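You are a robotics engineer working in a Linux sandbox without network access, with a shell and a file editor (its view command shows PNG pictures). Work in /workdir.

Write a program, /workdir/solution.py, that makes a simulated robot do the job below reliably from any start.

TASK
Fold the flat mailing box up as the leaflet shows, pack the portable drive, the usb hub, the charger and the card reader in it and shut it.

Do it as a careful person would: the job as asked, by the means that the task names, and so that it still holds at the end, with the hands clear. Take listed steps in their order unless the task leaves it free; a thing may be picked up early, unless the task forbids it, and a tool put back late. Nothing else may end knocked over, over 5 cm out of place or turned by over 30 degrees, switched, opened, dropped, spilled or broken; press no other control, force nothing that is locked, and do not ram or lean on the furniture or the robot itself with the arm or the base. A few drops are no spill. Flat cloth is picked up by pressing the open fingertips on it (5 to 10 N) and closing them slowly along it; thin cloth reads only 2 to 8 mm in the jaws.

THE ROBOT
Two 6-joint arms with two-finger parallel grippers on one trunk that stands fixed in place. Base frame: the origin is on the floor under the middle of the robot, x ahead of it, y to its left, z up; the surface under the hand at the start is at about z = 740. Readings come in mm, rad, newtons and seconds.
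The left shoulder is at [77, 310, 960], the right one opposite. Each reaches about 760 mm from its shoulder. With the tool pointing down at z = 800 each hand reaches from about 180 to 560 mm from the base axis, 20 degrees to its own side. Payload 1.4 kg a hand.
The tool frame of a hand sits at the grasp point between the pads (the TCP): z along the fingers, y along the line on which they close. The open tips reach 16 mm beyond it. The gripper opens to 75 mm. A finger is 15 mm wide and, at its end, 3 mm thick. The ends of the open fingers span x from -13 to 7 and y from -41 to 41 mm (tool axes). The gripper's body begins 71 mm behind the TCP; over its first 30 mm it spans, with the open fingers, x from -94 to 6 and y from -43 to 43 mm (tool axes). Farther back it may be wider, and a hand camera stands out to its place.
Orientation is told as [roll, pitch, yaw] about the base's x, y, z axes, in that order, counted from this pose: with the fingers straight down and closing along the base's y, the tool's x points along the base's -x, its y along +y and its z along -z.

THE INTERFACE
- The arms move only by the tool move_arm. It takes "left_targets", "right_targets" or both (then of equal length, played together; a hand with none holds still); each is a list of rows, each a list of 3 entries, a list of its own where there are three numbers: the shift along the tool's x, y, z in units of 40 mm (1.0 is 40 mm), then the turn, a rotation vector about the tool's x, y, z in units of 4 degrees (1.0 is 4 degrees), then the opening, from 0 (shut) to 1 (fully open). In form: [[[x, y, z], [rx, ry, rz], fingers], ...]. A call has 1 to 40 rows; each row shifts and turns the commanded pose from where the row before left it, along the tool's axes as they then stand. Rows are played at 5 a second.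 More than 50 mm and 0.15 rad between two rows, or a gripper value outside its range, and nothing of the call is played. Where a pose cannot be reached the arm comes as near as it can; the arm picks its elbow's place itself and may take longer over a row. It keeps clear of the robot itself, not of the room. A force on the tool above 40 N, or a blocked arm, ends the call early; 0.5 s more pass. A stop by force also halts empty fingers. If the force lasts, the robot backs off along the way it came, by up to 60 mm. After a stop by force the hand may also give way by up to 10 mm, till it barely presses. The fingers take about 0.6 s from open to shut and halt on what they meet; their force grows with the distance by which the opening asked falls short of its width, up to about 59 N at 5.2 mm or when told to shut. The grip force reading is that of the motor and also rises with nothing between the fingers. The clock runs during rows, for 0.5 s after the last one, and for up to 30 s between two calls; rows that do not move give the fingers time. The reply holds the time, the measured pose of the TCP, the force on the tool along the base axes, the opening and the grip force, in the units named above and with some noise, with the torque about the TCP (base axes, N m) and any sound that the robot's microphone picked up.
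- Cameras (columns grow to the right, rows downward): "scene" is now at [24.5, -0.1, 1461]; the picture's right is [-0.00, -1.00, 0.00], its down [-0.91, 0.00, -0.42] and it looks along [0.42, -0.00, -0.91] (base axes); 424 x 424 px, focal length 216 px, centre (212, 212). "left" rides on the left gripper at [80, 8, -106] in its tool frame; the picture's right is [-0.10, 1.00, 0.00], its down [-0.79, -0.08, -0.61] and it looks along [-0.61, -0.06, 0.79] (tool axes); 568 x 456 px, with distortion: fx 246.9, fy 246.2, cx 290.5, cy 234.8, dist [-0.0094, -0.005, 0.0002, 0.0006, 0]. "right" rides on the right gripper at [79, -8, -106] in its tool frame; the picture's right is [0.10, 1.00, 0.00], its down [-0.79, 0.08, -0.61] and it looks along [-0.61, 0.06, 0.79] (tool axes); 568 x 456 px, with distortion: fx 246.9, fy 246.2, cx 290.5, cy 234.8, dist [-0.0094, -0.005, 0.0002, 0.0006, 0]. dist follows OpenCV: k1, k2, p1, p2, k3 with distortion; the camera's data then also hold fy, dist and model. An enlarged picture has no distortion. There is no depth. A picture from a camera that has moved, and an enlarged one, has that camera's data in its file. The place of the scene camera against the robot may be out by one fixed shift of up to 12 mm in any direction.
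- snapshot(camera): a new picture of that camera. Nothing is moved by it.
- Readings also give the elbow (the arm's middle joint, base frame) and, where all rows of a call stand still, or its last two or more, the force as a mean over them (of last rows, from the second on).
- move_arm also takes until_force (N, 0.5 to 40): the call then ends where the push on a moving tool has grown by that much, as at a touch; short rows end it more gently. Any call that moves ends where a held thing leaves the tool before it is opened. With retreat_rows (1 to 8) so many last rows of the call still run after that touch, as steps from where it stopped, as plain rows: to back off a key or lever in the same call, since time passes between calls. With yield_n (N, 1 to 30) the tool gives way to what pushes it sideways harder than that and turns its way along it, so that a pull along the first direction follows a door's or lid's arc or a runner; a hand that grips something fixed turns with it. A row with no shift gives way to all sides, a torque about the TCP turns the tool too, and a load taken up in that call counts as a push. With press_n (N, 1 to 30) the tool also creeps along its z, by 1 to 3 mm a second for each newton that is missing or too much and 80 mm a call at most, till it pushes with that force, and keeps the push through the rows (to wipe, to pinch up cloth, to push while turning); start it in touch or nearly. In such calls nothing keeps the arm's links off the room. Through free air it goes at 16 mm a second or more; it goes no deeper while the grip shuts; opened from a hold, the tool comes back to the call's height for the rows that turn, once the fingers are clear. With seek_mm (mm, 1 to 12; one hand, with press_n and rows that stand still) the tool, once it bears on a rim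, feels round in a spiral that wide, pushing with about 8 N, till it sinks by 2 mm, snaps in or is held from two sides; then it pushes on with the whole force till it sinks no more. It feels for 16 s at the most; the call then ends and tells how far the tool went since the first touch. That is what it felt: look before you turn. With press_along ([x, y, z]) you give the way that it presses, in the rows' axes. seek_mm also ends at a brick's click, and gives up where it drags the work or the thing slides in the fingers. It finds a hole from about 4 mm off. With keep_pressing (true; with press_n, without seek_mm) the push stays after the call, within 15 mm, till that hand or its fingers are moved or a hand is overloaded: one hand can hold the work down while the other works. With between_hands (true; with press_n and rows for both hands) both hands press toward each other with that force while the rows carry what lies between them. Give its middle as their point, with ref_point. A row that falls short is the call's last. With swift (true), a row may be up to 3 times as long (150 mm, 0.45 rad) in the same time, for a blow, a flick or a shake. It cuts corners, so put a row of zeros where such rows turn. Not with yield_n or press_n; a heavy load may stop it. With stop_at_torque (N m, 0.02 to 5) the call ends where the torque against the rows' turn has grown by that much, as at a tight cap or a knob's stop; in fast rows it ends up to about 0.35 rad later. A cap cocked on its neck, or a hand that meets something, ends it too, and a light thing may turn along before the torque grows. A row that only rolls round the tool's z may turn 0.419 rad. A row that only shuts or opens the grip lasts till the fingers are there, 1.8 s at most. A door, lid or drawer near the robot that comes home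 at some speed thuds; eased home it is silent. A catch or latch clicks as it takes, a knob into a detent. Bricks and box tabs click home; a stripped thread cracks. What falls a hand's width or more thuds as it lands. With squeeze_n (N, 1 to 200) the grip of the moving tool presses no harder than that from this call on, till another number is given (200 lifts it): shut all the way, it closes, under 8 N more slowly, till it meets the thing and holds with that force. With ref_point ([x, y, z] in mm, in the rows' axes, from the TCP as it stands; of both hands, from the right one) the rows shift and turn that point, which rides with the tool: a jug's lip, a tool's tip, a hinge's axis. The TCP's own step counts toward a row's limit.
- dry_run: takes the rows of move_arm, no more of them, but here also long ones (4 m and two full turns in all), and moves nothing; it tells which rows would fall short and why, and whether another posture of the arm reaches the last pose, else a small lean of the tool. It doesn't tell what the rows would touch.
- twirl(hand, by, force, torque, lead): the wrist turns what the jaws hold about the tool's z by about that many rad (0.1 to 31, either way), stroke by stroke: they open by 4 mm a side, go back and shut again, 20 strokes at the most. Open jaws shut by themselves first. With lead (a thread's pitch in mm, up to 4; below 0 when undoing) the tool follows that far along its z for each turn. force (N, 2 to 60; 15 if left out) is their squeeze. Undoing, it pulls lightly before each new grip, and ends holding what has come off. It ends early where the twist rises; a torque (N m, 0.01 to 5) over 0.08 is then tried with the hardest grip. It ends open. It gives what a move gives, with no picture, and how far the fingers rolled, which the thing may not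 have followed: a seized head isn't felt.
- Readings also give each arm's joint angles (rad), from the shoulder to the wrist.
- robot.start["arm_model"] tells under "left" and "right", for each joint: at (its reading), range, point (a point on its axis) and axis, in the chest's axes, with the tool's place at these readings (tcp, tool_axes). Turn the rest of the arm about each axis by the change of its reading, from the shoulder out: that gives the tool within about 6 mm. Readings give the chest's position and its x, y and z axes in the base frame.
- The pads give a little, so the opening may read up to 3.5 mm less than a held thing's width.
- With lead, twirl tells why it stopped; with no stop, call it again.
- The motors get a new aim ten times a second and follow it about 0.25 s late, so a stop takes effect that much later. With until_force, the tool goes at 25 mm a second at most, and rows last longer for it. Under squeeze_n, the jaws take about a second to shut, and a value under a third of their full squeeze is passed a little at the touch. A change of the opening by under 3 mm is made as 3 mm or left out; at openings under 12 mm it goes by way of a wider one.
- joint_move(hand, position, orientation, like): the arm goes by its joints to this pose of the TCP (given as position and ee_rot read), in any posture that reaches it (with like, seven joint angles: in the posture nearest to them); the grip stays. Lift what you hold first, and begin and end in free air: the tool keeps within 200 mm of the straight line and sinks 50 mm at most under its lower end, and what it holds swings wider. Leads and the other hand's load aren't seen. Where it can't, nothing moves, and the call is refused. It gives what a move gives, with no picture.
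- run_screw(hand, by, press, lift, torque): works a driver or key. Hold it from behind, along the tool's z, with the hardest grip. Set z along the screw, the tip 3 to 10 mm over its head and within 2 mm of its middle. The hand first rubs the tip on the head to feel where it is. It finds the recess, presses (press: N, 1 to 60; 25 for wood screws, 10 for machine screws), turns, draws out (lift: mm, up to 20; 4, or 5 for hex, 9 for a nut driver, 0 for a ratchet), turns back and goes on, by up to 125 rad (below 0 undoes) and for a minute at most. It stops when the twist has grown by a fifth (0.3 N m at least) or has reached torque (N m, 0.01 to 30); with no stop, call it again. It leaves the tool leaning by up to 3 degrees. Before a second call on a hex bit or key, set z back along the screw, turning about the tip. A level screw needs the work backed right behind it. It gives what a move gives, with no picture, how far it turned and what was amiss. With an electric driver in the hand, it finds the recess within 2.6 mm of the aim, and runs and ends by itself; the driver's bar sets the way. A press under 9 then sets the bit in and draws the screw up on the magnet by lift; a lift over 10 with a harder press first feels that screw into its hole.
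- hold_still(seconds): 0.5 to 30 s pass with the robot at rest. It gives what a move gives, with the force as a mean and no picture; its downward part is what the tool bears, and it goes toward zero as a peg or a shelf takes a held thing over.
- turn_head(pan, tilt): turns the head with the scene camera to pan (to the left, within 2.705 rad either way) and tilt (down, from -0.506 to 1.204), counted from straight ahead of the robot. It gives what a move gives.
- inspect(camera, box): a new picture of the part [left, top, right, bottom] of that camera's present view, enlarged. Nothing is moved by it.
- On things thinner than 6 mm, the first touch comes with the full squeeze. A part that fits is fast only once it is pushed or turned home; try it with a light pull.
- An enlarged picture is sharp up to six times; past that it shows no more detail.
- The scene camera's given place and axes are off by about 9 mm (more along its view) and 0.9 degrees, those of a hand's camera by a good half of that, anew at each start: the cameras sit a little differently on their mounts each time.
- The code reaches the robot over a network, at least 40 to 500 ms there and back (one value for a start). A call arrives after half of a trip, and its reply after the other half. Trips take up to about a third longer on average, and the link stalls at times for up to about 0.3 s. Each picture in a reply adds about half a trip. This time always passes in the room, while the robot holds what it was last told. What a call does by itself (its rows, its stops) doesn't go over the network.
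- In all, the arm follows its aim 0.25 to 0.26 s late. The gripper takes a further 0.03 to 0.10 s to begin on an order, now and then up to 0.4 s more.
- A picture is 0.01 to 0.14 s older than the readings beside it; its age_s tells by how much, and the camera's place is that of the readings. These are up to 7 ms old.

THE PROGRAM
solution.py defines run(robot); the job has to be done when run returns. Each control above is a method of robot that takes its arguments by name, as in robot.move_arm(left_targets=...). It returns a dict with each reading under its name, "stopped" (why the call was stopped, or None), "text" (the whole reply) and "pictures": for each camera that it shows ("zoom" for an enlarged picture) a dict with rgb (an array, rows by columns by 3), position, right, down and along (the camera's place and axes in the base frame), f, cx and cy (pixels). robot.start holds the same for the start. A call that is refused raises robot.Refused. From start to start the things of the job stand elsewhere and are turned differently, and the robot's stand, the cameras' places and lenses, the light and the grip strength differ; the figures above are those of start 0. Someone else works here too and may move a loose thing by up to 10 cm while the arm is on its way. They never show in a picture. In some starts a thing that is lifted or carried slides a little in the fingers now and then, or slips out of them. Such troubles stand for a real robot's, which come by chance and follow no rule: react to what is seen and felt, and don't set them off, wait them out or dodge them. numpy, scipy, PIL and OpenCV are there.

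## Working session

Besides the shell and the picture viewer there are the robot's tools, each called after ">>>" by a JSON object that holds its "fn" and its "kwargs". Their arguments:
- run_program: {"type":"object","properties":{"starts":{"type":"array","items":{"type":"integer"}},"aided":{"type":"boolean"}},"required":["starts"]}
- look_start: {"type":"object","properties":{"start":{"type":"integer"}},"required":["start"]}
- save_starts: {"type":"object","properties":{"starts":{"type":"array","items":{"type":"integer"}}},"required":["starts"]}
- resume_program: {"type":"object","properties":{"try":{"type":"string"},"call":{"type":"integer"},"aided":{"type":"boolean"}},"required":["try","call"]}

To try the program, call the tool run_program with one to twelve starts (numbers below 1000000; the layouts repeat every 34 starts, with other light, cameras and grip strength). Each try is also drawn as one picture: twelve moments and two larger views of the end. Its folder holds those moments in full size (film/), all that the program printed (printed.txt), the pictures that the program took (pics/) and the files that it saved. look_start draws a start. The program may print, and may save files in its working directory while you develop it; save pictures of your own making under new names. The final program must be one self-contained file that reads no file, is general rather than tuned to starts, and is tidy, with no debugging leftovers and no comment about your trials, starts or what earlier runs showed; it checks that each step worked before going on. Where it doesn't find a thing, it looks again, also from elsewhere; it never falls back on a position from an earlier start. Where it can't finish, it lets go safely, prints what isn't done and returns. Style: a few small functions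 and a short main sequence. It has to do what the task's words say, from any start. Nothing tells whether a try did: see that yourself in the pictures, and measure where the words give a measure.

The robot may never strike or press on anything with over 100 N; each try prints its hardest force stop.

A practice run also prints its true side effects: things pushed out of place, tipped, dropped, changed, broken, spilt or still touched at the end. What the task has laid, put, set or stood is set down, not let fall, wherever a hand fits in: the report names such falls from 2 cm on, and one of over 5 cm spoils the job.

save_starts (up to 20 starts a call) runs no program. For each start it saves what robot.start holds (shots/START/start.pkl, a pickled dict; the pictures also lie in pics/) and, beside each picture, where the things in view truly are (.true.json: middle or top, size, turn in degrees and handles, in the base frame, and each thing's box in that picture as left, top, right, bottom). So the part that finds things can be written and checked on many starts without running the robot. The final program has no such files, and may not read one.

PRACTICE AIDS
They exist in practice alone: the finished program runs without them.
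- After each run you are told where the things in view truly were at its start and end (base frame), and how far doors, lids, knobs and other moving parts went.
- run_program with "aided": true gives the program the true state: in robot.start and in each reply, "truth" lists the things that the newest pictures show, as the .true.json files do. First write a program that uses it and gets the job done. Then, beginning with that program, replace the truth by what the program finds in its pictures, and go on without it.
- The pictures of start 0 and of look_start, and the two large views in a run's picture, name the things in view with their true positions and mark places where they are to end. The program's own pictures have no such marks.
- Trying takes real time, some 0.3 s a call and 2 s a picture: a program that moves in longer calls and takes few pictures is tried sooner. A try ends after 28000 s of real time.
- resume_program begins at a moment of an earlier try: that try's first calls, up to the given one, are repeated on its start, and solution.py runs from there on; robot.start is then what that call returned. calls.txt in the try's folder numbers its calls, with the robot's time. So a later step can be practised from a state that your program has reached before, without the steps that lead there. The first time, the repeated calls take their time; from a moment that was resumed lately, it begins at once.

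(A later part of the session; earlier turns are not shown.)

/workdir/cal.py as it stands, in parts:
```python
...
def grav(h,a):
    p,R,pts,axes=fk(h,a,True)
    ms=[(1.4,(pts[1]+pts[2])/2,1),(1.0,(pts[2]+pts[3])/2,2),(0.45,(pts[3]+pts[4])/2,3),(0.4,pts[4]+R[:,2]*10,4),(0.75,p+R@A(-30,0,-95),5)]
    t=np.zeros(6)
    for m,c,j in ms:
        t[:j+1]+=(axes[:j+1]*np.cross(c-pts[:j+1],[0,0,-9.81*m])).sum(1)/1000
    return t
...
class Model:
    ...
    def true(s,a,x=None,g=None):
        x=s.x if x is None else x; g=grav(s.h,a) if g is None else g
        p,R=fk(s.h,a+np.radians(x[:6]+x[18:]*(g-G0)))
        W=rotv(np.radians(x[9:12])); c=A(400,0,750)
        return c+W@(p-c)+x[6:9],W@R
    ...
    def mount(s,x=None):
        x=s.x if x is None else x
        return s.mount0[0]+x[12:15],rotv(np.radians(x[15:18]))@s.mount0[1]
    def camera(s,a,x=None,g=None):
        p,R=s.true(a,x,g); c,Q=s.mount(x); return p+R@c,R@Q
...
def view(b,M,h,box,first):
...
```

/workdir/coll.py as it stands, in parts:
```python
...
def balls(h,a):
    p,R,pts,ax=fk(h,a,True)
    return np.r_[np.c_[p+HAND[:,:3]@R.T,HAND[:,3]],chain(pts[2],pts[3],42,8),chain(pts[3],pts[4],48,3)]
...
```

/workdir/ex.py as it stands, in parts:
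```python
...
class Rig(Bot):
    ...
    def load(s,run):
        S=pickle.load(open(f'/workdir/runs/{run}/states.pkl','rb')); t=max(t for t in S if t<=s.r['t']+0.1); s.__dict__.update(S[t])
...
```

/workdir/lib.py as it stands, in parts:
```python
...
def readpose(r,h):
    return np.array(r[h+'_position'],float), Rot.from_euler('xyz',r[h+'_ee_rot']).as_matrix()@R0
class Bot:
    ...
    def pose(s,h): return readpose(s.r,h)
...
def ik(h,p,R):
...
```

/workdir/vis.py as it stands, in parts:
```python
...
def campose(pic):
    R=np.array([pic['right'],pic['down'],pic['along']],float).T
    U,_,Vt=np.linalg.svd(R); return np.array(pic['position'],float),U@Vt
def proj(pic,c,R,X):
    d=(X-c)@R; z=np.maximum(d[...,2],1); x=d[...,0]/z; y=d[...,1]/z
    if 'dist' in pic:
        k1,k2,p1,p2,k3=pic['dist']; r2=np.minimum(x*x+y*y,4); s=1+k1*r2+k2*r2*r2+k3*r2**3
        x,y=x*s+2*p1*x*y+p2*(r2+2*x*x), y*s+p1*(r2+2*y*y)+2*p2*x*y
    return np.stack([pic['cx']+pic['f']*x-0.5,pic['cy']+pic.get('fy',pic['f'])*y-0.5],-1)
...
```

```bash
cd /workdir; cat > t11.py <<'E'
from cal import *
import json
np.set_printoptions(precision=2)
for s in range(20):
    pic=pickle.load(open(f'shots/{s}/start.pkl','rb'))['pictures']['scene']; im=pic['rgb'].astype(float)+1
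    F=np.dstack([np.log(im[...,0]/im[...,1]),np.log(im[...,2]/im[...,1]),np.log(im.mean(2))])
    T={t['name']:t for t in json.load(open(f'shots/{s}/pics/000_scene.true.json'))['things']}
    def col(n,k=0.3):
        if n not in T: return np.full(3,np.nan)
        l,t,r,b=T[n]['box']; w,h=(r-l)*k,(b-t)*k
        return np.median(F[int(t+h):int(b-h)+1,int(l+w):int(r-w)+1].reshape(-1,3),0)
    x,y=np.meshgrid(np.arange(280,600,8),np.arange(-260,260,8)); q=proj(pic,*campose(pic),np.stack([x,y,0*x+740],-1)).reshape(-1,2)
    v=F[q[:,1].astype(int),q[:,0].astype(int)]; card=col('flat mailing box'); m=(v[:,0]<card[0]-0.07)&(abs(v[:,2]-card[2])<0.45)&(v[:,1]<card[1]+0.25); tab=np.median(v[m],0)
    print(s,f"f{pic['f']:.0f}",'T',tab,'C',card-tab,*[f'{n.split()[-1][:3]}{col(n)-tab}' for n in('portable drive','usb hub','charger','card reader','air bulb')])
E
python3 t11.py | sed 's/  */ /g; s/\[ /[/g'
```

```text
0 f216 T [0.09 -0.27 4.7 ] C [0.1 -0.09 -0.1 ] dri[-0.09 0.22 -0.92] hub[0.84 0.14 -0.44] cha[-0.88 0.19 -0.47] rea[0.45 -0.35 -0.39] bul[0.71 -0.53 -0.71]Traceback (most recent call last):
  File "/workdir/t11.py", line 14, in <module>
    print(s,f"f{pic['f']:.0f}",'T',tab,'C',card-tab,*[f'{n.split()[-1][:3]}{col(n)-tab}' for n in('portable drive','usb hub','charger','card reader','air bulb')])
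                                                                            ~~~^^^
  File "/workdir/t11.py", line 10, in col
    l,t,r,b=T[n]['box']; w,h=(r-l)*k,(b-t)*k
            ~~~~^^^^^^^
KeyError: 'box'
```

```bash
cd /workdir; sed -i "s/if n not in T: return/if 'box' not in T.get(n,{}): return/" t11.py; python3 t11.py 2>&1| sed 's/  */ /g; s/\[ /[/g; s/\[nan nan nan\]/-/g'
```

```text
0 f216 T [0.09 -0.27 4.7 ] C [0.1 -0.09 -0.1 ] dri[-0.09 0.22 -0.92] hub[0.84 0.14 -0.44] cha[-0.88 0.19 -0.47] rea[0.45 -0.35 -0.39] bul[0.71 -0.53 -0.71]
1 f213 T [0.07 -0.19 4.75] C [0.1 -0.08 -0.06] dri[-0.09 0.21 -0.88] hub[0.79 0.2 -0.33] cha[-0.71 0.18 -0.57] rea- bul-
2 f207 T [0.11 -0.22 4.92] C [0.11 -0.1 -0.07] dri[-0.08 0.21 -0.9 ] hub- cha- rea[0.51 -0.57 -0.24] bul-
3 f167 T [0. -0.2 4.8] C [0.1 -0.08 -0.13] dri[-0.1 0.22 -0.99] hub[0.58 0.07 -0.39] cha[-0.82 0.2 -0.35] rea[0.39 -0.26 -0.31] bul-
4 f183 T [0.07 -0.24 4.75] C [0.11 -0.09 -0.13] dri[-0.07 0.21 -0.94] hub[0.85 0.11 -0.44] cha[-0.94 0.19 -0.48] rea[0.5 -0.55 -0.32] bul[0.67 -0.46 -0.47]
5 f172 T [0.09 -0.22 4.86] C [0.11 -0.09 -0.09] dri[-0.07 0.22 -0.58] hub- cha[-0.85 0.18 -0.48] rea[0.51 -0.59 -0.21] bul-
6 f161 T [0.04 -0.18 4.64] C [0.1 -0.09 -0.14] dri[-0.07 0.23 -0.99] hub- cha[-0.61 0.18 -0.36] rea[0.47 -0.39 -0.26] bul-
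7 f215 T [0.12 -0.26 4.89] C [0.11 -0.11 -0.16] dri[-0.07 0.18 -1. ] hub- cha[-0.83 0.17 -0.54] rea[0.4 -0.27 -0.33] bul-
8 f184 T [0.11 -0.24 4.81] C [0.11 -0.09 -0.14] dri[-0.09 0.22 -0.91] hub- cha[-0.79 0.2 -0.39] rea[0.49 -0.45 -0.26] bul-
9 f169 T [0.09 -0.23 4.83] C [0.11 -0.09 -0.16] dri[-0.07 0.23 -0.92] hub[0.77 0.15 -0.43] cha[-0.86 0.19 -0.52] rea[0.07 0.05 -1.02] bul[0.66 -0.42 -0.36]
10 f161 T [0.13 -0.25 4.68] C [0.1 -0.09 -0.11] dri[-0.08 0.22 -1.04] hub[0.56 0.21 -0.59] cha[-0.85 0.18 -0.62] rea- bul-
11 f174 T [0.08 -0.23 4.82] C [0.11 -0.09 -0.13] dri[-0.08 0.2 -1.04] hub[0.52 0.18 -0.89] cha[-0.71 0.2 -0.33] rea[0.48 -0.47 -0.21] bul[0.66 -0.4 -0.32]
12 f195 T [0.04 -0.15 4.65] C [0.1 -0.09 -0.14] dri[-0.09 0.24 -0.86] hub[0.69 0.17 -0.38] cha[-0.94 0.2 -0.33] rea[0.37 -0.17 -0.15] bul-
13 f215 T [0.06 -0.23 4.92] C [0.11 -0.1 -0.21] dri[-0.08 0.21 -0.98] hub[0.81 0.11 -0.56] cha[-0.76 0.18 -0.4 ] rea[0.5 -0.57 -0.28] bul[0.69 -0.45 -0.48]
14 f218 T [0.07 -0.2 4.69] C [0.11 -0.09 -0.11] dri[-0.07 0.2 -0.97] hub[0.48 0.17 -1.15] cha[-0.82 0.18 -0.57] rea[0.52 -0.53 -0.36] bul-
15 f162 T [0.09 -0.26 4.43] C [0.1 -0.08 -0.02] dri[-0.09 0.23 -0.97] hub[0.82 0.19 -0.58] cha[-0.97 0.2 -0.48] rea[0.54 -0.68 -0.3 ] bul-
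16 f220 T [0.06 -0.24 4.58] C [0.11 -0.09 -0.1 ] dri[-0.1 0.19 -0.93] hub[0.83 0.19 -0.45] cha[-0.79 0.18 -0.35] rea[0.54 -0.65 -0.33] bul-
17 f158 T [0.06 -0.25 4.99] C [0.11 -0.09 -0.13] dri[-0.07 0.19 -1.04] hub[0.72 0.17 -0.77] cha[-0.87 0.19 -0.47] rea- bul-
18 f202 T [-0.03 -0.21 4.88] C [0.1 -0.09 -0.17] dri[-0.1 0.23 -0.89] hub[0.79 0.16 -0.5 ] cha[-0.92 0.19 -0.41] rea- bul[0.68 -0.45 -0.45]
19 f166 T [0.09 -0.26 4.62] C [0.1 -0.09 -0.05] dri[-0.09 0.2 -0.99] hub- cha[-0.89 0.19 -0.38] rea- bul-
```

```bash
mkdir -p /workdir/src && cd /workdir/src && cat > a_base.py <<'E'
"""Fold the flat mailing box as the leaflet shows, pack the four devices in it and shut it.

Lengths are in mm, forces in N and angles in degrees (joint angles in rad). The box frame has its
origin on the table under the middle of the base panel, u towards the lid, v to the left and z up.
A hand, and the side of the box that it works on, is named by the sign of v.
"""
import itertools
from dataclasses import dataclass, field, replace

import cv2
import numpy as np
from scipy.ndimage import convolve1d, map_coordinates, maximum_filter1d, minimum_filter1d
from scipy.optimize import least_squares
from scipy.spatial import cKDTree
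from scipy.spatial.transform import Rotation

LEFT, RIGHT = 1, -1
HANDS = {LEFT: 'left', RIGHT: 'right'}
TABLE = 740.0
CARD = 2.6
U, V, UP = np.eye(3)
DOWN = np.diag([-1.0, 1.0, -1.0])
TIP = np.array([0.0, 0.0, 16.0])
NO_FORCE = np.zeros(3)


class Trouble(Exception):
    """A step did not go as planned; the hands let go and the robot looks again."""


class GiveUp(Exception):
    """A step cannot be done; the message names it."""


# ------------------------------------------------------------------------------------ geometry

def vec(*values):
    return np.array(values, float)


def norm(x):
    return float(np.linalg.norm(x))


def cos_sin(angle):
    return np.cos(np.radians(angle)), np.sin(np.radians(angle))


def rot(axis, angle=1.0):
    """Rotation by the rotation vector axis * angle."""
    return cv2.Rodrigues(np.radians(np.asarray(axis, float) * angle))[0]


def turn_between(first, second):
    """Rotation vector from one set of axes to another, told in the first."""
    return np.degrees(Rotation.from_matrix(first.T @ second).as_rotvec())


def frame(place):
    """Origin and axes of a thing that stands on the table at (x, y, yaw)."""
    return vec(place[0], place[1], TABLE), rot(UP, place[2])


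def placed(place, points):
    origin, axes = frame(place)
    return origin + np.asarray(points, float) @ axes.T


def seen_from(place, points):
    origin, axes = frame(place)
    return (points - origin) @ axes


def tool(lean=0, pitch=0, yaw=0):
    """Axes of a hand that points down, its wrist leant towards +v and pitched towards +u."""
    return rot(U, -lean) @ rot(UP, yaw) @ rot(V, pitch) @ DOWN


def climb(score, start, steps, halvings):
    """Maximise a score one number at a time, with steps that shrink."""
    best, top = np.array(start, float), score(start)
    for scale in 0.5 ** np.arange(halvings + 1):
        for _ in range(8):
            before = top
            for step in np.r_[np.diag(steps), -np.diag(steps)] * scale:
                while (value := score(best + step)) > top:
                    best, top = best + step, value
            if top == before:
                break
    return best, top


@dataclass
class Aim:
    """Where the point `at` of a hand is to be, with what axes, opening and force on the work."""
    p: np.ndarray
    R: np.ndarray
    g: float = 0.0
    F: np.ndarray = field(default_factory=NO_FORCE.copy)
    at: np.ndarray = field(default_factory=TIP.copy)

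    def __post_init__(self):
        self.p, self.F, self.at = vec(*self.p), vec(*self.F), vec(*self.at)

    def but(self, **changes):
        if 'at' in changes and 'p' not in changes:
            changes['p'] = self.p + self.R @ (vec(*changes['at']) - self.at)
        return replace(self, **changes)

    def shifted(self, shift):
        return self.but(p=self.p + shift)

    def out_of(self, place):
        """The same aim in the base frame, if it is told in the frame of a place."""
        axes = frame(place)[1]
        return self.but(p=placed(place, self.p), R=axes @ self.R, F=axes @ self.F)

    def into(self, place):
        axes = frame(place)[1]
        return self.but(p=seen_from(place, self.p), R=axes.T @ self.R, F=axes.T @ self.F)


def interpolate(start, goals, step=30, turn=6, force_step=2.5):
    """Aims in small steps through goals; a goal is an aim, a dict of changes or a point."""
    way = [start]
    for goal in goals:
        if not isinstance(goal, Aim):
            goal = way[-1].but(**goal) if isinstance(goal, dict) else way[-1].but(p=goal)
        last = way[-1].but(at=goal.at)
        shift, spin, more = goal.p - last.p, turn_between(last.R, goal.R), goal.F - last.F
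        size = max(norm(shift) / step, norm(spin) / turn, norm(more) / force_step)
        count = max(1, int(np.ceil(size - 1e-6)))
        way += [goal.but(p=last.p + shift * k, R=last.R @ rot(spin, k), F=last.F + more * k)
                for k in np.arange(1, count + 1) / count]
    return way[1:]


E
cat > b_arm.py <<'E'
# ------------------------------------------------------------------------------------ the arms

LOW = vec(-2.5, -1.536, 0.45, -1.536, -1.536, -2.059)
HIGH = vec(2.5, 2.059, 3.054, 1.536, 1.536, 2.059)
STIFFNESS = vec(80, 80, 80, 10, 10, 10) * 1000
FRICTION = np.radians([0.25, 0.7, 0.5, 0.35, 0.35, 0.3])
LINKS = (((20, 0, 0), V, 0), ((0, 0, 264), V, -90), ((245, 0, 60), V, -90),
         ((0, 0, -74), U, 0), ((0, 0, 0), UP, 0))
WRIST = vec(-44, 0, -166.3)
SHOULDER_PLATE = (180, 850)
# Likely size of an arm's errors: joint zeros, base shift and turn, camera shift and turn, sag.
ERROR_SIZE = np.r_[2, 2, 2, 6, 6, 6, 30, 30, 30, 1, 1, 1, 5, 5, 6, 0.8, 0.8, 0.8,
                   0.01, 0.15, 0.3, 1, 1, 1]


def hand_balls(opening):
    """Balls (x, y, z, radius in tool axes) that outline the fingers, their body and the camera."""
    finger = [(x, opening / 2 + 1.5 + 0.1 * back, 15 - back, 2.5 + 0.1 * back)
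              for back in range(0, 81, 10) for x in np.linspace(4, -5 - back, 2 + back // 15)]
    body = [(x, y, -80, 9) for x in np.linspace(-86, -2, 6) for y in (7, 22, 37)]
    half = np.array(finger + body)
    return np.r_[half, half * [1, -1, 1, 1], [(82, 0, -108, 25), (45, 0, -130, 12)]]


class Arm:
    """Kinematics of one arm, the errors of its readings, and what it was last told."""

    def __init__(self, side, start):
        self.side, self.name = side, HANDS[side]
        self.base = vec(*start['chest position']) + vec(60, 300 * side, 0)
        self.errors = np.zeros(len(ERROR_SIZE))
        self.mount = View(start['pictures'][self.name]).pose_in(*self.read(start))
        self.take_up(start, start[self.name + '_opening'])

    def read(self, reply):
        axes = Rotation.from_euler('xyz', reply[self.name + '_ee_rot']).as_matrix() @ DOWN
        return vec(*reply[self.name + '_position']), axes

    def take_up(self, reply, opening):
        """Go on from the measured pose."""
        self.told = (*self.read(reply), min(opening, 75))
        self.rest_at(self.joints(*self.read(reply)))

    def rest_at(self, joints):
        p, axes = self.true_pose(joints)
        self.aim = Aim(p + axes @ TIP, axes, self.told[2])
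        self.last, self.drag = joints, np.zeros(6)

    def chain(self, joints):
        """Tool place, tool axes, joint points and joint axes."""
        p, turned = self.base, rot(UP, np.degrees(joints[0]))
        points, axes = [p], [UP]
        for (offset, axis, zero), angle in zip(LINKS, np.degrees(joints[1:])):
            p = p + turned @ offset
            points.append(p)
            axes.append(turned @ axis)
            turned = turned @ rot(axis, angle + zero)
        return p + turned @ WRIST, turned @ DOWN, np.array(points), np.array(axes)

    def joints(self, p, axes):
        """Joint angles for a tool pose; beyond reach the elbow comes out past its end."""
        wrist = p - axes @ DOWN @ WRIST - self.base
        swing = np.arctan2(wrist[1], wrist[0])
        hand = rot(UP, -np.degrees(swing)) @ axes @ DOWN
        pitch = np.arctan2(hand[0, 2], hand[2, 2])
        x, z = np.hypot(*wrist[:2]) - 20 + 74 * np.sin(pitch), wrist[2] + 74 * np.cos(pitch)
        upper, fore = 264, np.hypot(245, 60)
        bend = np.arccos(np.clip((x * x + z * z - upper ** 2 - fore ** 2) / (2 * upper * fore), -1, 1))
        lift = np.arctan2(x, z) - np.arctan2(fore * np.sin(bend), upper + fore * np.cos(bend))
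        elbow = bend + np.arctan2(60, 245)
        return vec(swing, lift, elbow, pitch - lift - elbow + np.pi,
                   np.arcsin(np.clip(-hand[1, 2], -1, 1)), np.arctan2(hand[1, 0], hand[1, 1]))

    def load(self, joints):
        """Gravity's torque on each joint (N m), less its usual value."""
        p, hand, points, axes = self.chain(joints)
        middles = [*(points[1:4] + points[2:5]) / 2, points[4] + 10 * hand[:, 2],
                   p + hand @ vec(-30, 0, -95)]
        levers = np.array(middles)[:, None] - points
        torques = (axes[:, 0] * levers[..., 1] - axes[:, 1] * levers[..., 0]) * np.tri(5, 6, 1)
        return -9.81e-3 * vec(1.4, 1.0, 0.45, 0.4, 0.75) @ torques - vec(0, 10, 5, 0, 0, 0)

    def true_pose(self, joints, errors=None, load=None):
        """Where the tool really is when the motors read these angles."""
        errors = self.errors if errors is None else errors
        load = self.load(joints) if load is None else load
        p, axes = self.chain(joints + np.radians(errors[:6] + errors[18:] * load))[:2]
        middle, skew = vec(400, 0, TABLE), rot(errors[9:12])
        return middle + skew @ (p - middle) + errors[6:9], skew @ axes

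    def true_mount(self, errors=None):
        errors = self.errors if errors is None else errors
        return self.mount[0] + errors[12:15], rot(errors[15:18]) @ self.mount[1]

    def true_camera(self, joints, errors=None, load=None):
        (p, axes), (at, looks) = self.true_pose(joints, errors, load), self.true_mount(errors)
        return p + axes @ at, axes @ looks

    def solve(self, aim):
        """Motor angles that put the hand at an aim, and how far beyond them its force lies."""
        middle, skew = vec(400, 0, TABLE), rot(self.errors[9:12])
        p = middle + skew.T @ (aim.p - aim.R @ aim.at - middle - self.errors[6:9])
        true = self.joints(p, skew.T @ aim.R)
        joints = true - np.radians(self.errors[:6] + self.errors[18:] * self.load(true))
        p, hand, points, axes = self.chain(joints)
        give = np.cross(axes, p + hand @ aim.at - points) @ aim.F / STIFFNESS
        room = min(np.min([joints - LOW, HIGH - joints, joints + give - LOW, HIGH - joints - give]),
                   true[2] - LOW[2])
        return joints, give, room

    def can(self, aim, spare=0.06):
        """Whether the joints reach an aim with the hand clear of the robot's shoulder plate."""
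        joints, _, room = self.solve(aim)
        if room < spare:
            return False
        (p, axes), balls = self.chain(joints)[:2], hand_balls(aim.g)
        x, _, z = (p + balls[:, :3] @ axes.T).T
        return not np.any((x - balls[:, 3] < SHOULDER_PLATE[0]) & (z - balls[:, 3] < SHOULDER_PLATE[1]))

    def commands(self, way):
        """Poses to tell for a row of aims, making up for the joints' softness and friction."""
        solved = [self.solve(aim) for aim in way]
        if min(room for _, _, room in solved) < 0.02:
            raise Trouble(f'the {self.name} hand cannot reach')
        poses = []
        for aim, (joints, give, _) in zip(way, solved):
            self.drag = np.clip(self.drag + 4 * (joints - self.last), -FRICTION, FRICTION)
            self.last, self.aim = joints, aim
            poses.append((*self.chain(joints + give + self.drag)[:2], aim.g))
        return poses

    def swing(self, joints, opening):
        """Poses to tell for going straight by the joints."""
        start = self.joints(*self.told[:2])
        travel = norm(self.chain(joints)[0] - self.told[0])
        count = int(max(np.abs(joints - start).max() / 0.08, travel / 38)) + 1
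        return [(*self.chain(start + (joints - start) * (k + 1) / count)[:2], opening)
                for k in range(count)]

    def rows(self, poses):
        """Rows of move_arm through poses, each with the pose that it ends in."""
        rows, (p, axes, _) = [], self.told
        for goal, goal_axes, opening in poses:
            for aim in interpolate(Aim(p, axes), [Aim(goal, goal_axes)], step=48, turn=8.4):
                row = [(axes.T @ (aim.p - p) / 40).tolist(), (turn_between(axes, aim.R) / 4).tolist(),
                       float(np.clip(opening / 75, 0, 1))]
                p, axes = aim.p, aim.R
                rows.append((row, (p, axes, opening)))
        return rows


E
cat > c_see.py <<'E'
# ------------------------------------------------------------------------------------ pictures

CARD_HUE = 0.105


class View:
    """A picture, its camera, and its colours as log(red/green), log(blue/green), log(light)."""

    def __init__(self, picture):
        self.picture = picture
        left, _, right = np.linalg.svd(vec(picture['right'], picture['down'], picture['along']).T)
        self.camera = vec(*picture['position']), left @ right
        rgb = cv2.GaussianBlur(picture['rgb'].astype(np.float32), (0, 0), 0.8) + 1
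        self.light = rgb.mean(2)
        self.colour = np.log(np.dstack([rgb[..., 0] / rgb[..., 1], rgb[..., 2] / rgb[..., 1], self.light]))

    def pose_in(self, p, axes):
        return axes.T @ (self.camera[0] - p), axes.T @ self.camera[1]

    def project(self, points, camera=None):
        at, axes = camera or self.camera
        local, picture = (points - at) @ axes, self.picture
        x, y = (local[..., k] / np.maximum(local[..., 2], 1) for k in (0, 1))
        if 'dist' in picture:
            k1, k2, p1, p2, k3 = picture['dist']
            r2 = np.minimum(x * x + y * y, 4)
            bulge = 1 + k1 * r2 + k2 * r2 ** 2 + k3 * r2 ** 3
            x, y = (x * bulge + 2 * p1 * x * y + p2 * (r2 + 2 * x * x),
                    y * bulge + p1 * (r2 + 2 * y * y) + 2 * p2 * x * y)
        return np.stack([picture['cx'] + picture['f'] * x - 0.5,
                         picture['cy'] + picture.get('fy', picture['f']) * y - 0.5], -1)

    def tones(self):
        """The colours, counted from the table's."""
        grid = np.stack(np.meshgrid(np.arange(270, 640, 6), np.arange(-280, 280, 6), [TABLE]), -1)
        pixels = self.project(grid.reshape(-1, 3))
        colours = np.stack([sample(self.colour[..., k], pixels) for k in range(3)], -1)
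        colours = colours[colours[:, 1] < np.nanpercentile(colours[:, 1], 40) + 0.13]
        near = abs(colours[:, 0] - np.percentile(colours[:, 0], 20)) < 0.03
        return self.colour - np.median(colours[near], 0).astype(np.float32)

    def cover(self, solids, shape, scale=1):
        """Mask of the pixels that convex solids (given by their corners) cover."""
        mask = np.zeros(shape, np.uint8)
        pixels = np.int32(np.round(((self.project(np.concatenate(solids)) + 0.5) * scale - 0.5) * 16))
        for corners in np.split(pixels, np.cumsum([len(solid) for solid in solids])[:-1]):
            cv2.fillConvexPoly(mask, cv2.convexHull(corners), 1, cv2.LINE_8, 4)
        return mask


def sample(image, pixels, outside=np.nan):
    return map_coordinates(image, [pixels[..., 1], pixels[..., 0]], order=1, cval=outside)


def masked_sum(image, mask):
    return cv2.mean(image, mask)[0] * cv2.countNonZero(mask)


def match(likeness, mask, ring=7):
    """How well a mask fits a map of likeness (1 for, -1 against), near its rim: 1 at best."""
    disc = np.ones((2 * ring + 1,) * 2, np.uint8)
    inner, outer = mask - cv2.erode(mask, disc), cv2.dilate(mask, disc) - mask
    return (cv2.mean(likeness, inner)[0] - cv2.mean(likeness, outer)[0]) / 2


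def card_map(view):
    """1 where a picture shows card, -1 where it shows table, 0 where it shows something else."""
    hue, blue, light = np.moveaxis(view.tones(), -1, 0)
    plain = (light > -1.1) & (hue < 0.36) & (hue > -0.2) & ((blue < 0.1) | (light > -0.4))
    return np.float32(np.clip((hue / CARD_HUE - 0.5) * 3, -1, 1) * plain)


def dark_lines(view):
    """0 to 1: how much a pixel looks like the dark cut edge of corrugated card."""
    light = view.colour[..., 2]
    ridge = cv2.morphologyEx(light, cv2.MORPH_BLACKHAT, np.ones((7, 7), np.uint8))
    return np.clip(cv2.GaussianBlur(ridge, (0, 0), 1.0) / 0.3, 0, 1)


# ------------------------------------------------------------------------------------ the box

def mirrored(half):
    return half + [(u, -v) for u, v in reversed(half)]


def make_panels():
    """Name: (parent, a point of the crease, the way it points when flat, outline)."""
    panels = {
        'base': (None, (0, 0), U, mirrored([(71.6, 101.6), (-71.6, 101.6)])),
        'front': ('base', (-71.6, 0), -U, mirrored([(-71.6, 102), (-116.6, 102)])),
        'top': ('front', (-116.6, 0), -U, mirrored([(-116.6, 98.5), (-123.3, 98.5)])),
        'inner': ('top', (-123.3, 0), -U, mirrored([(-123.3, 98.5), (-165.5, 96)])),
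        'back': ('base', (71.6, 0), U, mirrored([(71.6, 101.5), (117, 101.5)])),
        'lid': ('back', (117, 0), U, mirrored([(117, 98), (251, 98)])),
        'tuck': ('lid', (251, 0), U, mirrored([(251, 92), (289, 82)]))}
    sided = {
        'side': ('base', (0, 101.6), V, [(-68.2, 101.6), (-68.2, 146.7), (68.2, 146.7), (68.2, 101.6)]),
        'front ear': ('side', (-68.2, 0), -U,
                      [(-68.2, 103.5), (-127.5, 103.5), (-127.5, 134), (-108, 145), (-68.2, 145)]),
        'back ear': ('side', (68.2, 0), U, [(68.2, 104), (122, 105), (122, 135), (104, 145), (68.2, 145)]),
        'wing': ('lid', (0, 97), V, [(123, 97), (124, 102), (129.5, 109.5), (139, 118), (152, 127),
                                     (165, 134.5), (231, 134.5), (245, 97)])}
    for side, (name, (parent, point, out, outline)) in itertools.product(HANDS, sided.items()):
        panels[name, side] = ((parent, side) if parent == 'side' else parent, (point[0], side * point[1]),
                              out * [1, side, 1], [(u, side * v) for u, v in outline])
    return {name: (parent, vec(*point, CARD / 2), np.cross(out, UP),
                   np.array([(u, v, CARD / 2) for u, v in outline]))
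            for name, (parent, point, out, outline) in panels.items()}


PANELS = make_panels()
# The flat blank's outline on its left, and the corners of its cut edges that face the scene camera.
BLANK = [(289, 0), (289, 82), (251, 91.5), (251, 98), (245, 98), (231, 134.5), (165, 134.5), (152, 127),
         (139, 118), (129.5, 109.5), (124, 102), (123, 98), (122, 105), (122, 135), (104, 145), (69, 145),
         (69, 146.7), (-69, 146.7), (-69, 145), (-108, 145), (-127.5, 134), (-127.5, 103.5), (-118, 102.5),
         (-118, 98.5), (-165, 96), (-165, 0)]
CUT_EDGES = {'side': (1, 2), 'front ear': (2, 3, 4), 'back ear': (2, 3, 4), 'wing': (2, 3, 4, 5, 6, 7)}


def blank_outline(place):
    """Points along the flat blank's upper edge, and the outward normals there."""
    points, normals = [], []
    for start, end in zip(np.array(BLANK[:-1]), np.array(BLANK[1:])):
        length = norm(end - start)
        if length >= 9:
            along = (end - start) / length
            for s, side in itertools.product(np.linspace(2.5, length - 2.5, int(length / 4)), HANDS):
                u, v = start + along * s
                points.append((u, side * v, CARD))
                normals.append((along[1], -side * along[0], 0))
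    return placed(place, points), np.array(normals) @ frame(place)[1].T


def along_line(corners, spacing):
    return np.concatenate([np.linspace(a, b, int(norm(b - a) / spacing) + 2)[:-1]
                           for a, b in zip(corners[:-1], corners[1:])])


class Box:
    """Where the box stands and how far each of its creases is folded."""

    def __init__(self, place, folds=None):
        self.place = vec(*place)
        self.folds = dict.fromkeys(PANELS, 0.0) | (folds or {})

    def poses(self):
        """For each panel, the turn and shift that take it from the flat blank to the base frame."""
        poses = {None: frame(self.place)[::-1]}
        for name, (parent, point, axis, _) in PANELS.items():
            turned, shift = poses[parent]
            folded = turned @ rot(axis, self.folds[name])
            poses[name] = folded, shift + (turned - folded) @ point
        return poses

    def solids(self, poses=None):
        poses, half = poses or self.poses(), UP * CARD / 2
        return [np.r_[outline + half, outline - half] @ poses[name][0].T + poses[name][1]
                for name, (_, _, _, outline) in PANELS.items()]

    def points(self):
        """Points all over the panels."""
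        sheets = [along_line(np.r_[solid, solid[:1]][:len(solid) // 2 + 1] * k + (1 - k) * solid.mean(0), 7)
                  for solid in self.solids() for k in np.linspace(0.1, 1, 7)]
        return np.concatenate(sheets)

    def cut_edges(self, view, poses):
        """Pixels along the cut edges that face the camera."""
        pixels = [np.zeros((0, 2))]
        for name, edge in EDGE_POINTS.items():
            turned, shift = poses[name]
            points = edge @ turned.T + shift
            sight = view.camera[0] - points[0]
            if abs(turned[:, 1] @ sight) > 0.6 * norm(sight):
                pixels.append(view.project(points))
        return np.concatenate(pixels)

    def fit(self, view, unknown=(), moved=False):
        """Fit the place, and the folds named unknown, to a picture; tell how well it fits."""
        cards, lines = cv2.resize(card_map(view), None, fx=2, fy=2), dark_lines(view)
        names = list(unknown)

        def score(numbers):
            box = Box(numbers[:3], self.folds | dict(zip(names, numbers[3:])))
            poses = box.poses()
            outline = masked_sum(cards, view.cover(box.solids(poses), cards.shape, 2))
            return outline + 25 * sample(lines, box.cut_edges(view, poses), 0).sum()

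        numbers = np.r_[self.place, [self.folds[name] for name in names]]
        numbers[:3] = climb(lambda place: score(np.r_[place, numbers[3:]]), numbers[:3],
                            vec(8, 8, 3) * (4 if moved else 1), 4 if moved else 2)[0]
        for k in range(3, len(numbers)):
            tries = [np.r_[numbers[:k], angle, numbers[k + 1:]] for angle in np.arange(0, 121, 4)]
            numbers = max([numbers] + tries, key=score)
        numbers = climb(score, numbers, [2, 2, 0.8] + [4] * len(names), 3)[0]
        self.place = numbers[:3]
        self.folds.update(zip(names, numbers[3:]))
        return match(cards, view.cover(self.solids(), cards.shape, 2), 12)


EDGE_POINTS = {(name, side): along_line(PANELS[name, side][3][list(corners)], 3)
               for name, corners in CUT_EDGES.items() for side in HANDS}


E
cd /workdir; cat > build.sh <<'E'
#!/bin/bash
cd /workdir; cat src/[a-z]_*.py > sol.py; python3 -m pyflakes sol.py 2>/dev/null; wc -l sol.py
E
chmod +x build.sh; ./build.sh
cat > tv.py <<'E'
import pickle,time,sys,glob,json
from sol import *
np.set_printoptions(precision=1,suppress=True,linewidth=200)
N={'front wall':'front','wall top':'top','inner wall':'inner','back wall':'back','lid':'lid','lid flap':'tuck'}
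for s,n in HANDS.items(): N.update({f'{n} side':('side',s),f'{n} front ear':('front ear',s),f'{n} back ear':('back ear',s),f'{n} lid wing':('wing',s)})
D=pickle.load(open('cal0.pkl','rb')); print(D['box'],D.keys())
st=pickle.load(open('shots/0/start.pkl','rb')); print([k for k in st])
print({json.load(open(f'shots/{s}/pics/000_scene.true.json'))['things'][0]['foot_top_z'][0] for s in range(20)},{tuple(np.round(pickle.load(open(f'shots/{s}/start.pkl','rb'))['chest position'])) for s in range(20)})
import lib,cal
a=Arm(LEFT,st); a.errors=D['left'].x; j=a.joints(*a.read(st)); print(abs(j-lib.ik('left',*lib.readpose(st,'left'))[0]).max(),a.true_pose(j)[0]-D['left'].true(j)[0],a.load(j)-cal.grav('left',j)+cal.G0)
t=time.time()
for k in range(100): a.can(Aim((400,100,760),tool(10,-10)))
print((time.time()-t)*10,'ms')
E
python3 tv.py
```

```text
491 sol.py
[371.  -32.2   0.2] dict_keys(['box', 'right', 'left'])
['stopped', 'text', 't', 'left_position', 'left_ee_rot', 'left_wrist_force', 'left_wrist_torque', 'left_opening', 'left_finger_force', 'left_joint angles', 'left_elbow', 'right_position', 'right_ee_rot', 'right_wrist_force', 'right_wrist_torque', 'right_opening', 'right_finger_force', 'right_joint angles', 'right_elbow', 'chest position', 'chest axes', 'head pan, tilt', 'pictures', 'arm_model']
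{740.0} {(np.float64(-0.0), np.float64(0.0), np.float64(960.0))}
0.0006596835513799082 [-0.3  0.1  0.1] [ 0. -0. -0. -0. -0. -0.]
0.8650875091552734 ms
```

```bash
cd /workdir; ls; ls src; cat build.sh; cat src/a_base.py
```

```text
__pycache__
build.sh
cal.py
cal0.pkl
cal9.pkl
coll.py
dev.py
ex.py
fake.py
last.sh
lay.py
lib.py
mont.py
pics
pr.sh
runs
shots
sol.py
solution.py
src
start0
steps.py
t1.py
t10.py
t11.py
t2.py
t3.py
t4.py
t5.py
t6.py
t7.py
t8.py
t9.py
tmp
tv.py
vis.py
a_base.py
b_arm.py
c_see.py
#!/bin/bash
cd /workdir; cat src/[a-z]_*.py > sol.py; python3 -m pyflakes sol.py 2>/dev/null; wc -l sol.py
"""Fold the flat mailing box as the leaflet shows, pack the four devices in it and shut it.

Lengths are in mm, forces in N and angles in degrees (joint angles in rad). The box frame has its
origin on the table under the middle of the base panel, u towards the lid, v to the left and z up.
A hand, and the side of the box that it works on, is named by the sign of v.
"""
import itertools
from dataclasses import dataclass, field, replace

import cv2
import numpy as np
from scipy.ndimage import convolve1d, map_coordinates, maximum_filter1d, minimum_filter1d
from scipy.optimize import least_squares
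from scipy.spatial import cKDTree
from scipy.spatial.transform import Rotation

LEFT, RIGHT = 1, -1
HANDS = {LEFT: 'left', RIGHT: 'right'}
TABLE = 740.0
CARD = 2.6
U, V, UP = np.eye(3)
DOWN = np.diag([-1.0, 1.0, -1.0])
TIP = np.array([0.0, 0.0, 16.0])
NO_FORCE = np.zeros(3)


class Trouble(Exception):
    """A step did not go as planned; the hands let go and the robot looks again."""


class GiveUp(Exception):
    """A step cannot be done; the message names it."""


# ------------------------------------------------------------------------------------ geometry

def vec(*values):
    return np.array(values, float)


def norm(x):
    return float(np.linalg.norm(x))


def cos_sin(angle):
    return np.cos(np.radians(angle)), np.sin(np.radians(angle))


def rot(axis, angle=1.0):
    """Rotation by the rotation vector axis * angle."""
    return cv2.Rodrigues(np.radians(np.asarray(axis, float) * angle))[0]


def turn_between(first, second):
    """Rotation vector from one set of axes to another, told in the first."""
    return np.degrees(Rotation.from_matrix(first.T @ second).as_rotvec())


def frame(place):
    """Origin and axes of a thing that stands on the table at (x, y, yaw)."""
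    return vec(place[0], place[1], TABLE), rot(UP, place[2])


def placed(place, points):
    origin, axes = frame(place)
    return origin + np.asarray(points, float) @ axes.T


def seen_from(place, points):
    origin, axes = frame(place)
    return (points - origin) @ axes


def tool(lean=0, pitch=0, yaw=0):
    """Axes of a hand that points down, its wrist leant towards +v and pitched towards +u."""
    return rot(U, -lean) @ rot(UP, yaw) @ rot(V, pitch) @ DOWN


def climb(score, start, steps, halvings):
    """Maximise a score one number at a time, with steps that shrink."""
    best, top = np.array(start, float), score(start)
    for scale in 0.5 ** np.arange(halvings + 1):
        for _ in range(8):
            before = top
            for step in np.r_[np.diag(steps), -np.diag(steps)] * scale:
                while (value := score(best + step)) > top:
                    best, top = best + step, value
            if top == before:
                break
    return best, top


@dataclass
class Aim:
    """Where the point `at` of a hand is to be, with what axes, opening and force on the work."""
    p: np.ndarray
    R: np.ndarray
    g: float = 0.0
    F: np.ndarray = field(default_factory=NO_FORCE.copy)
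    at: np.ndarray = field(default_factory=TIP.copy)

    def __post_init__(self):
        self.p, self.F, self.at = vec(*self.p), vec(*self.F), vec(*self.at)

    def but(self, **changes):
        if 'at' in changes and 'p' not in changes:
            changes['p'] = self.p + self.R @ (vec(*changes['at']) - self.at)
        return replace(self, **changes)

    def shifted(self, shift):
        return self.but(p=self.p + shift)

    def out_of(self, place):
        """The same aim in the base frame, if it is told in the frame of a place."""
        axes = frame(place)[1]
        return self.but(p=placed(place, self.p), R=axes @ self.R, F=axes @ self.F)

    def into(self, place):
        axes = frame(place)[1]
        return self.but(p=seen_from(place, self.p), R=axes.T @ self.R, F=axes.T @ self.F)


def interpolate(start, goals, step=30, turn=6, force_step=2.5):
    """Aims in small steps through goals; a goal is an aim, a dict of changes or a point."""
    way = [start]
    for goal in goals:
        if not isinstance(goal, Aim):
            goal = way[-1].but(**goal) if isinstance(goal, dict) else way[-1].but(p=goal)
        last = way[-1].but(at=goal.at)
        shift, spin, more = goal.p - last.p, turn_between(last.R, goal.R), goal.F - last.F
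        size = max(norm(shift) / step, norm(spin) / turn, norm(more) / force_step)
        count = max(1, int(np.ceil(size - 1e-6)))
        way += [goal.but(p=last.p + shift * k, R=last.R @ rot(spin, k), F=last.F + more * k)
                for k in np.arange(1, count + 1) / count]
    return way[1:]
```

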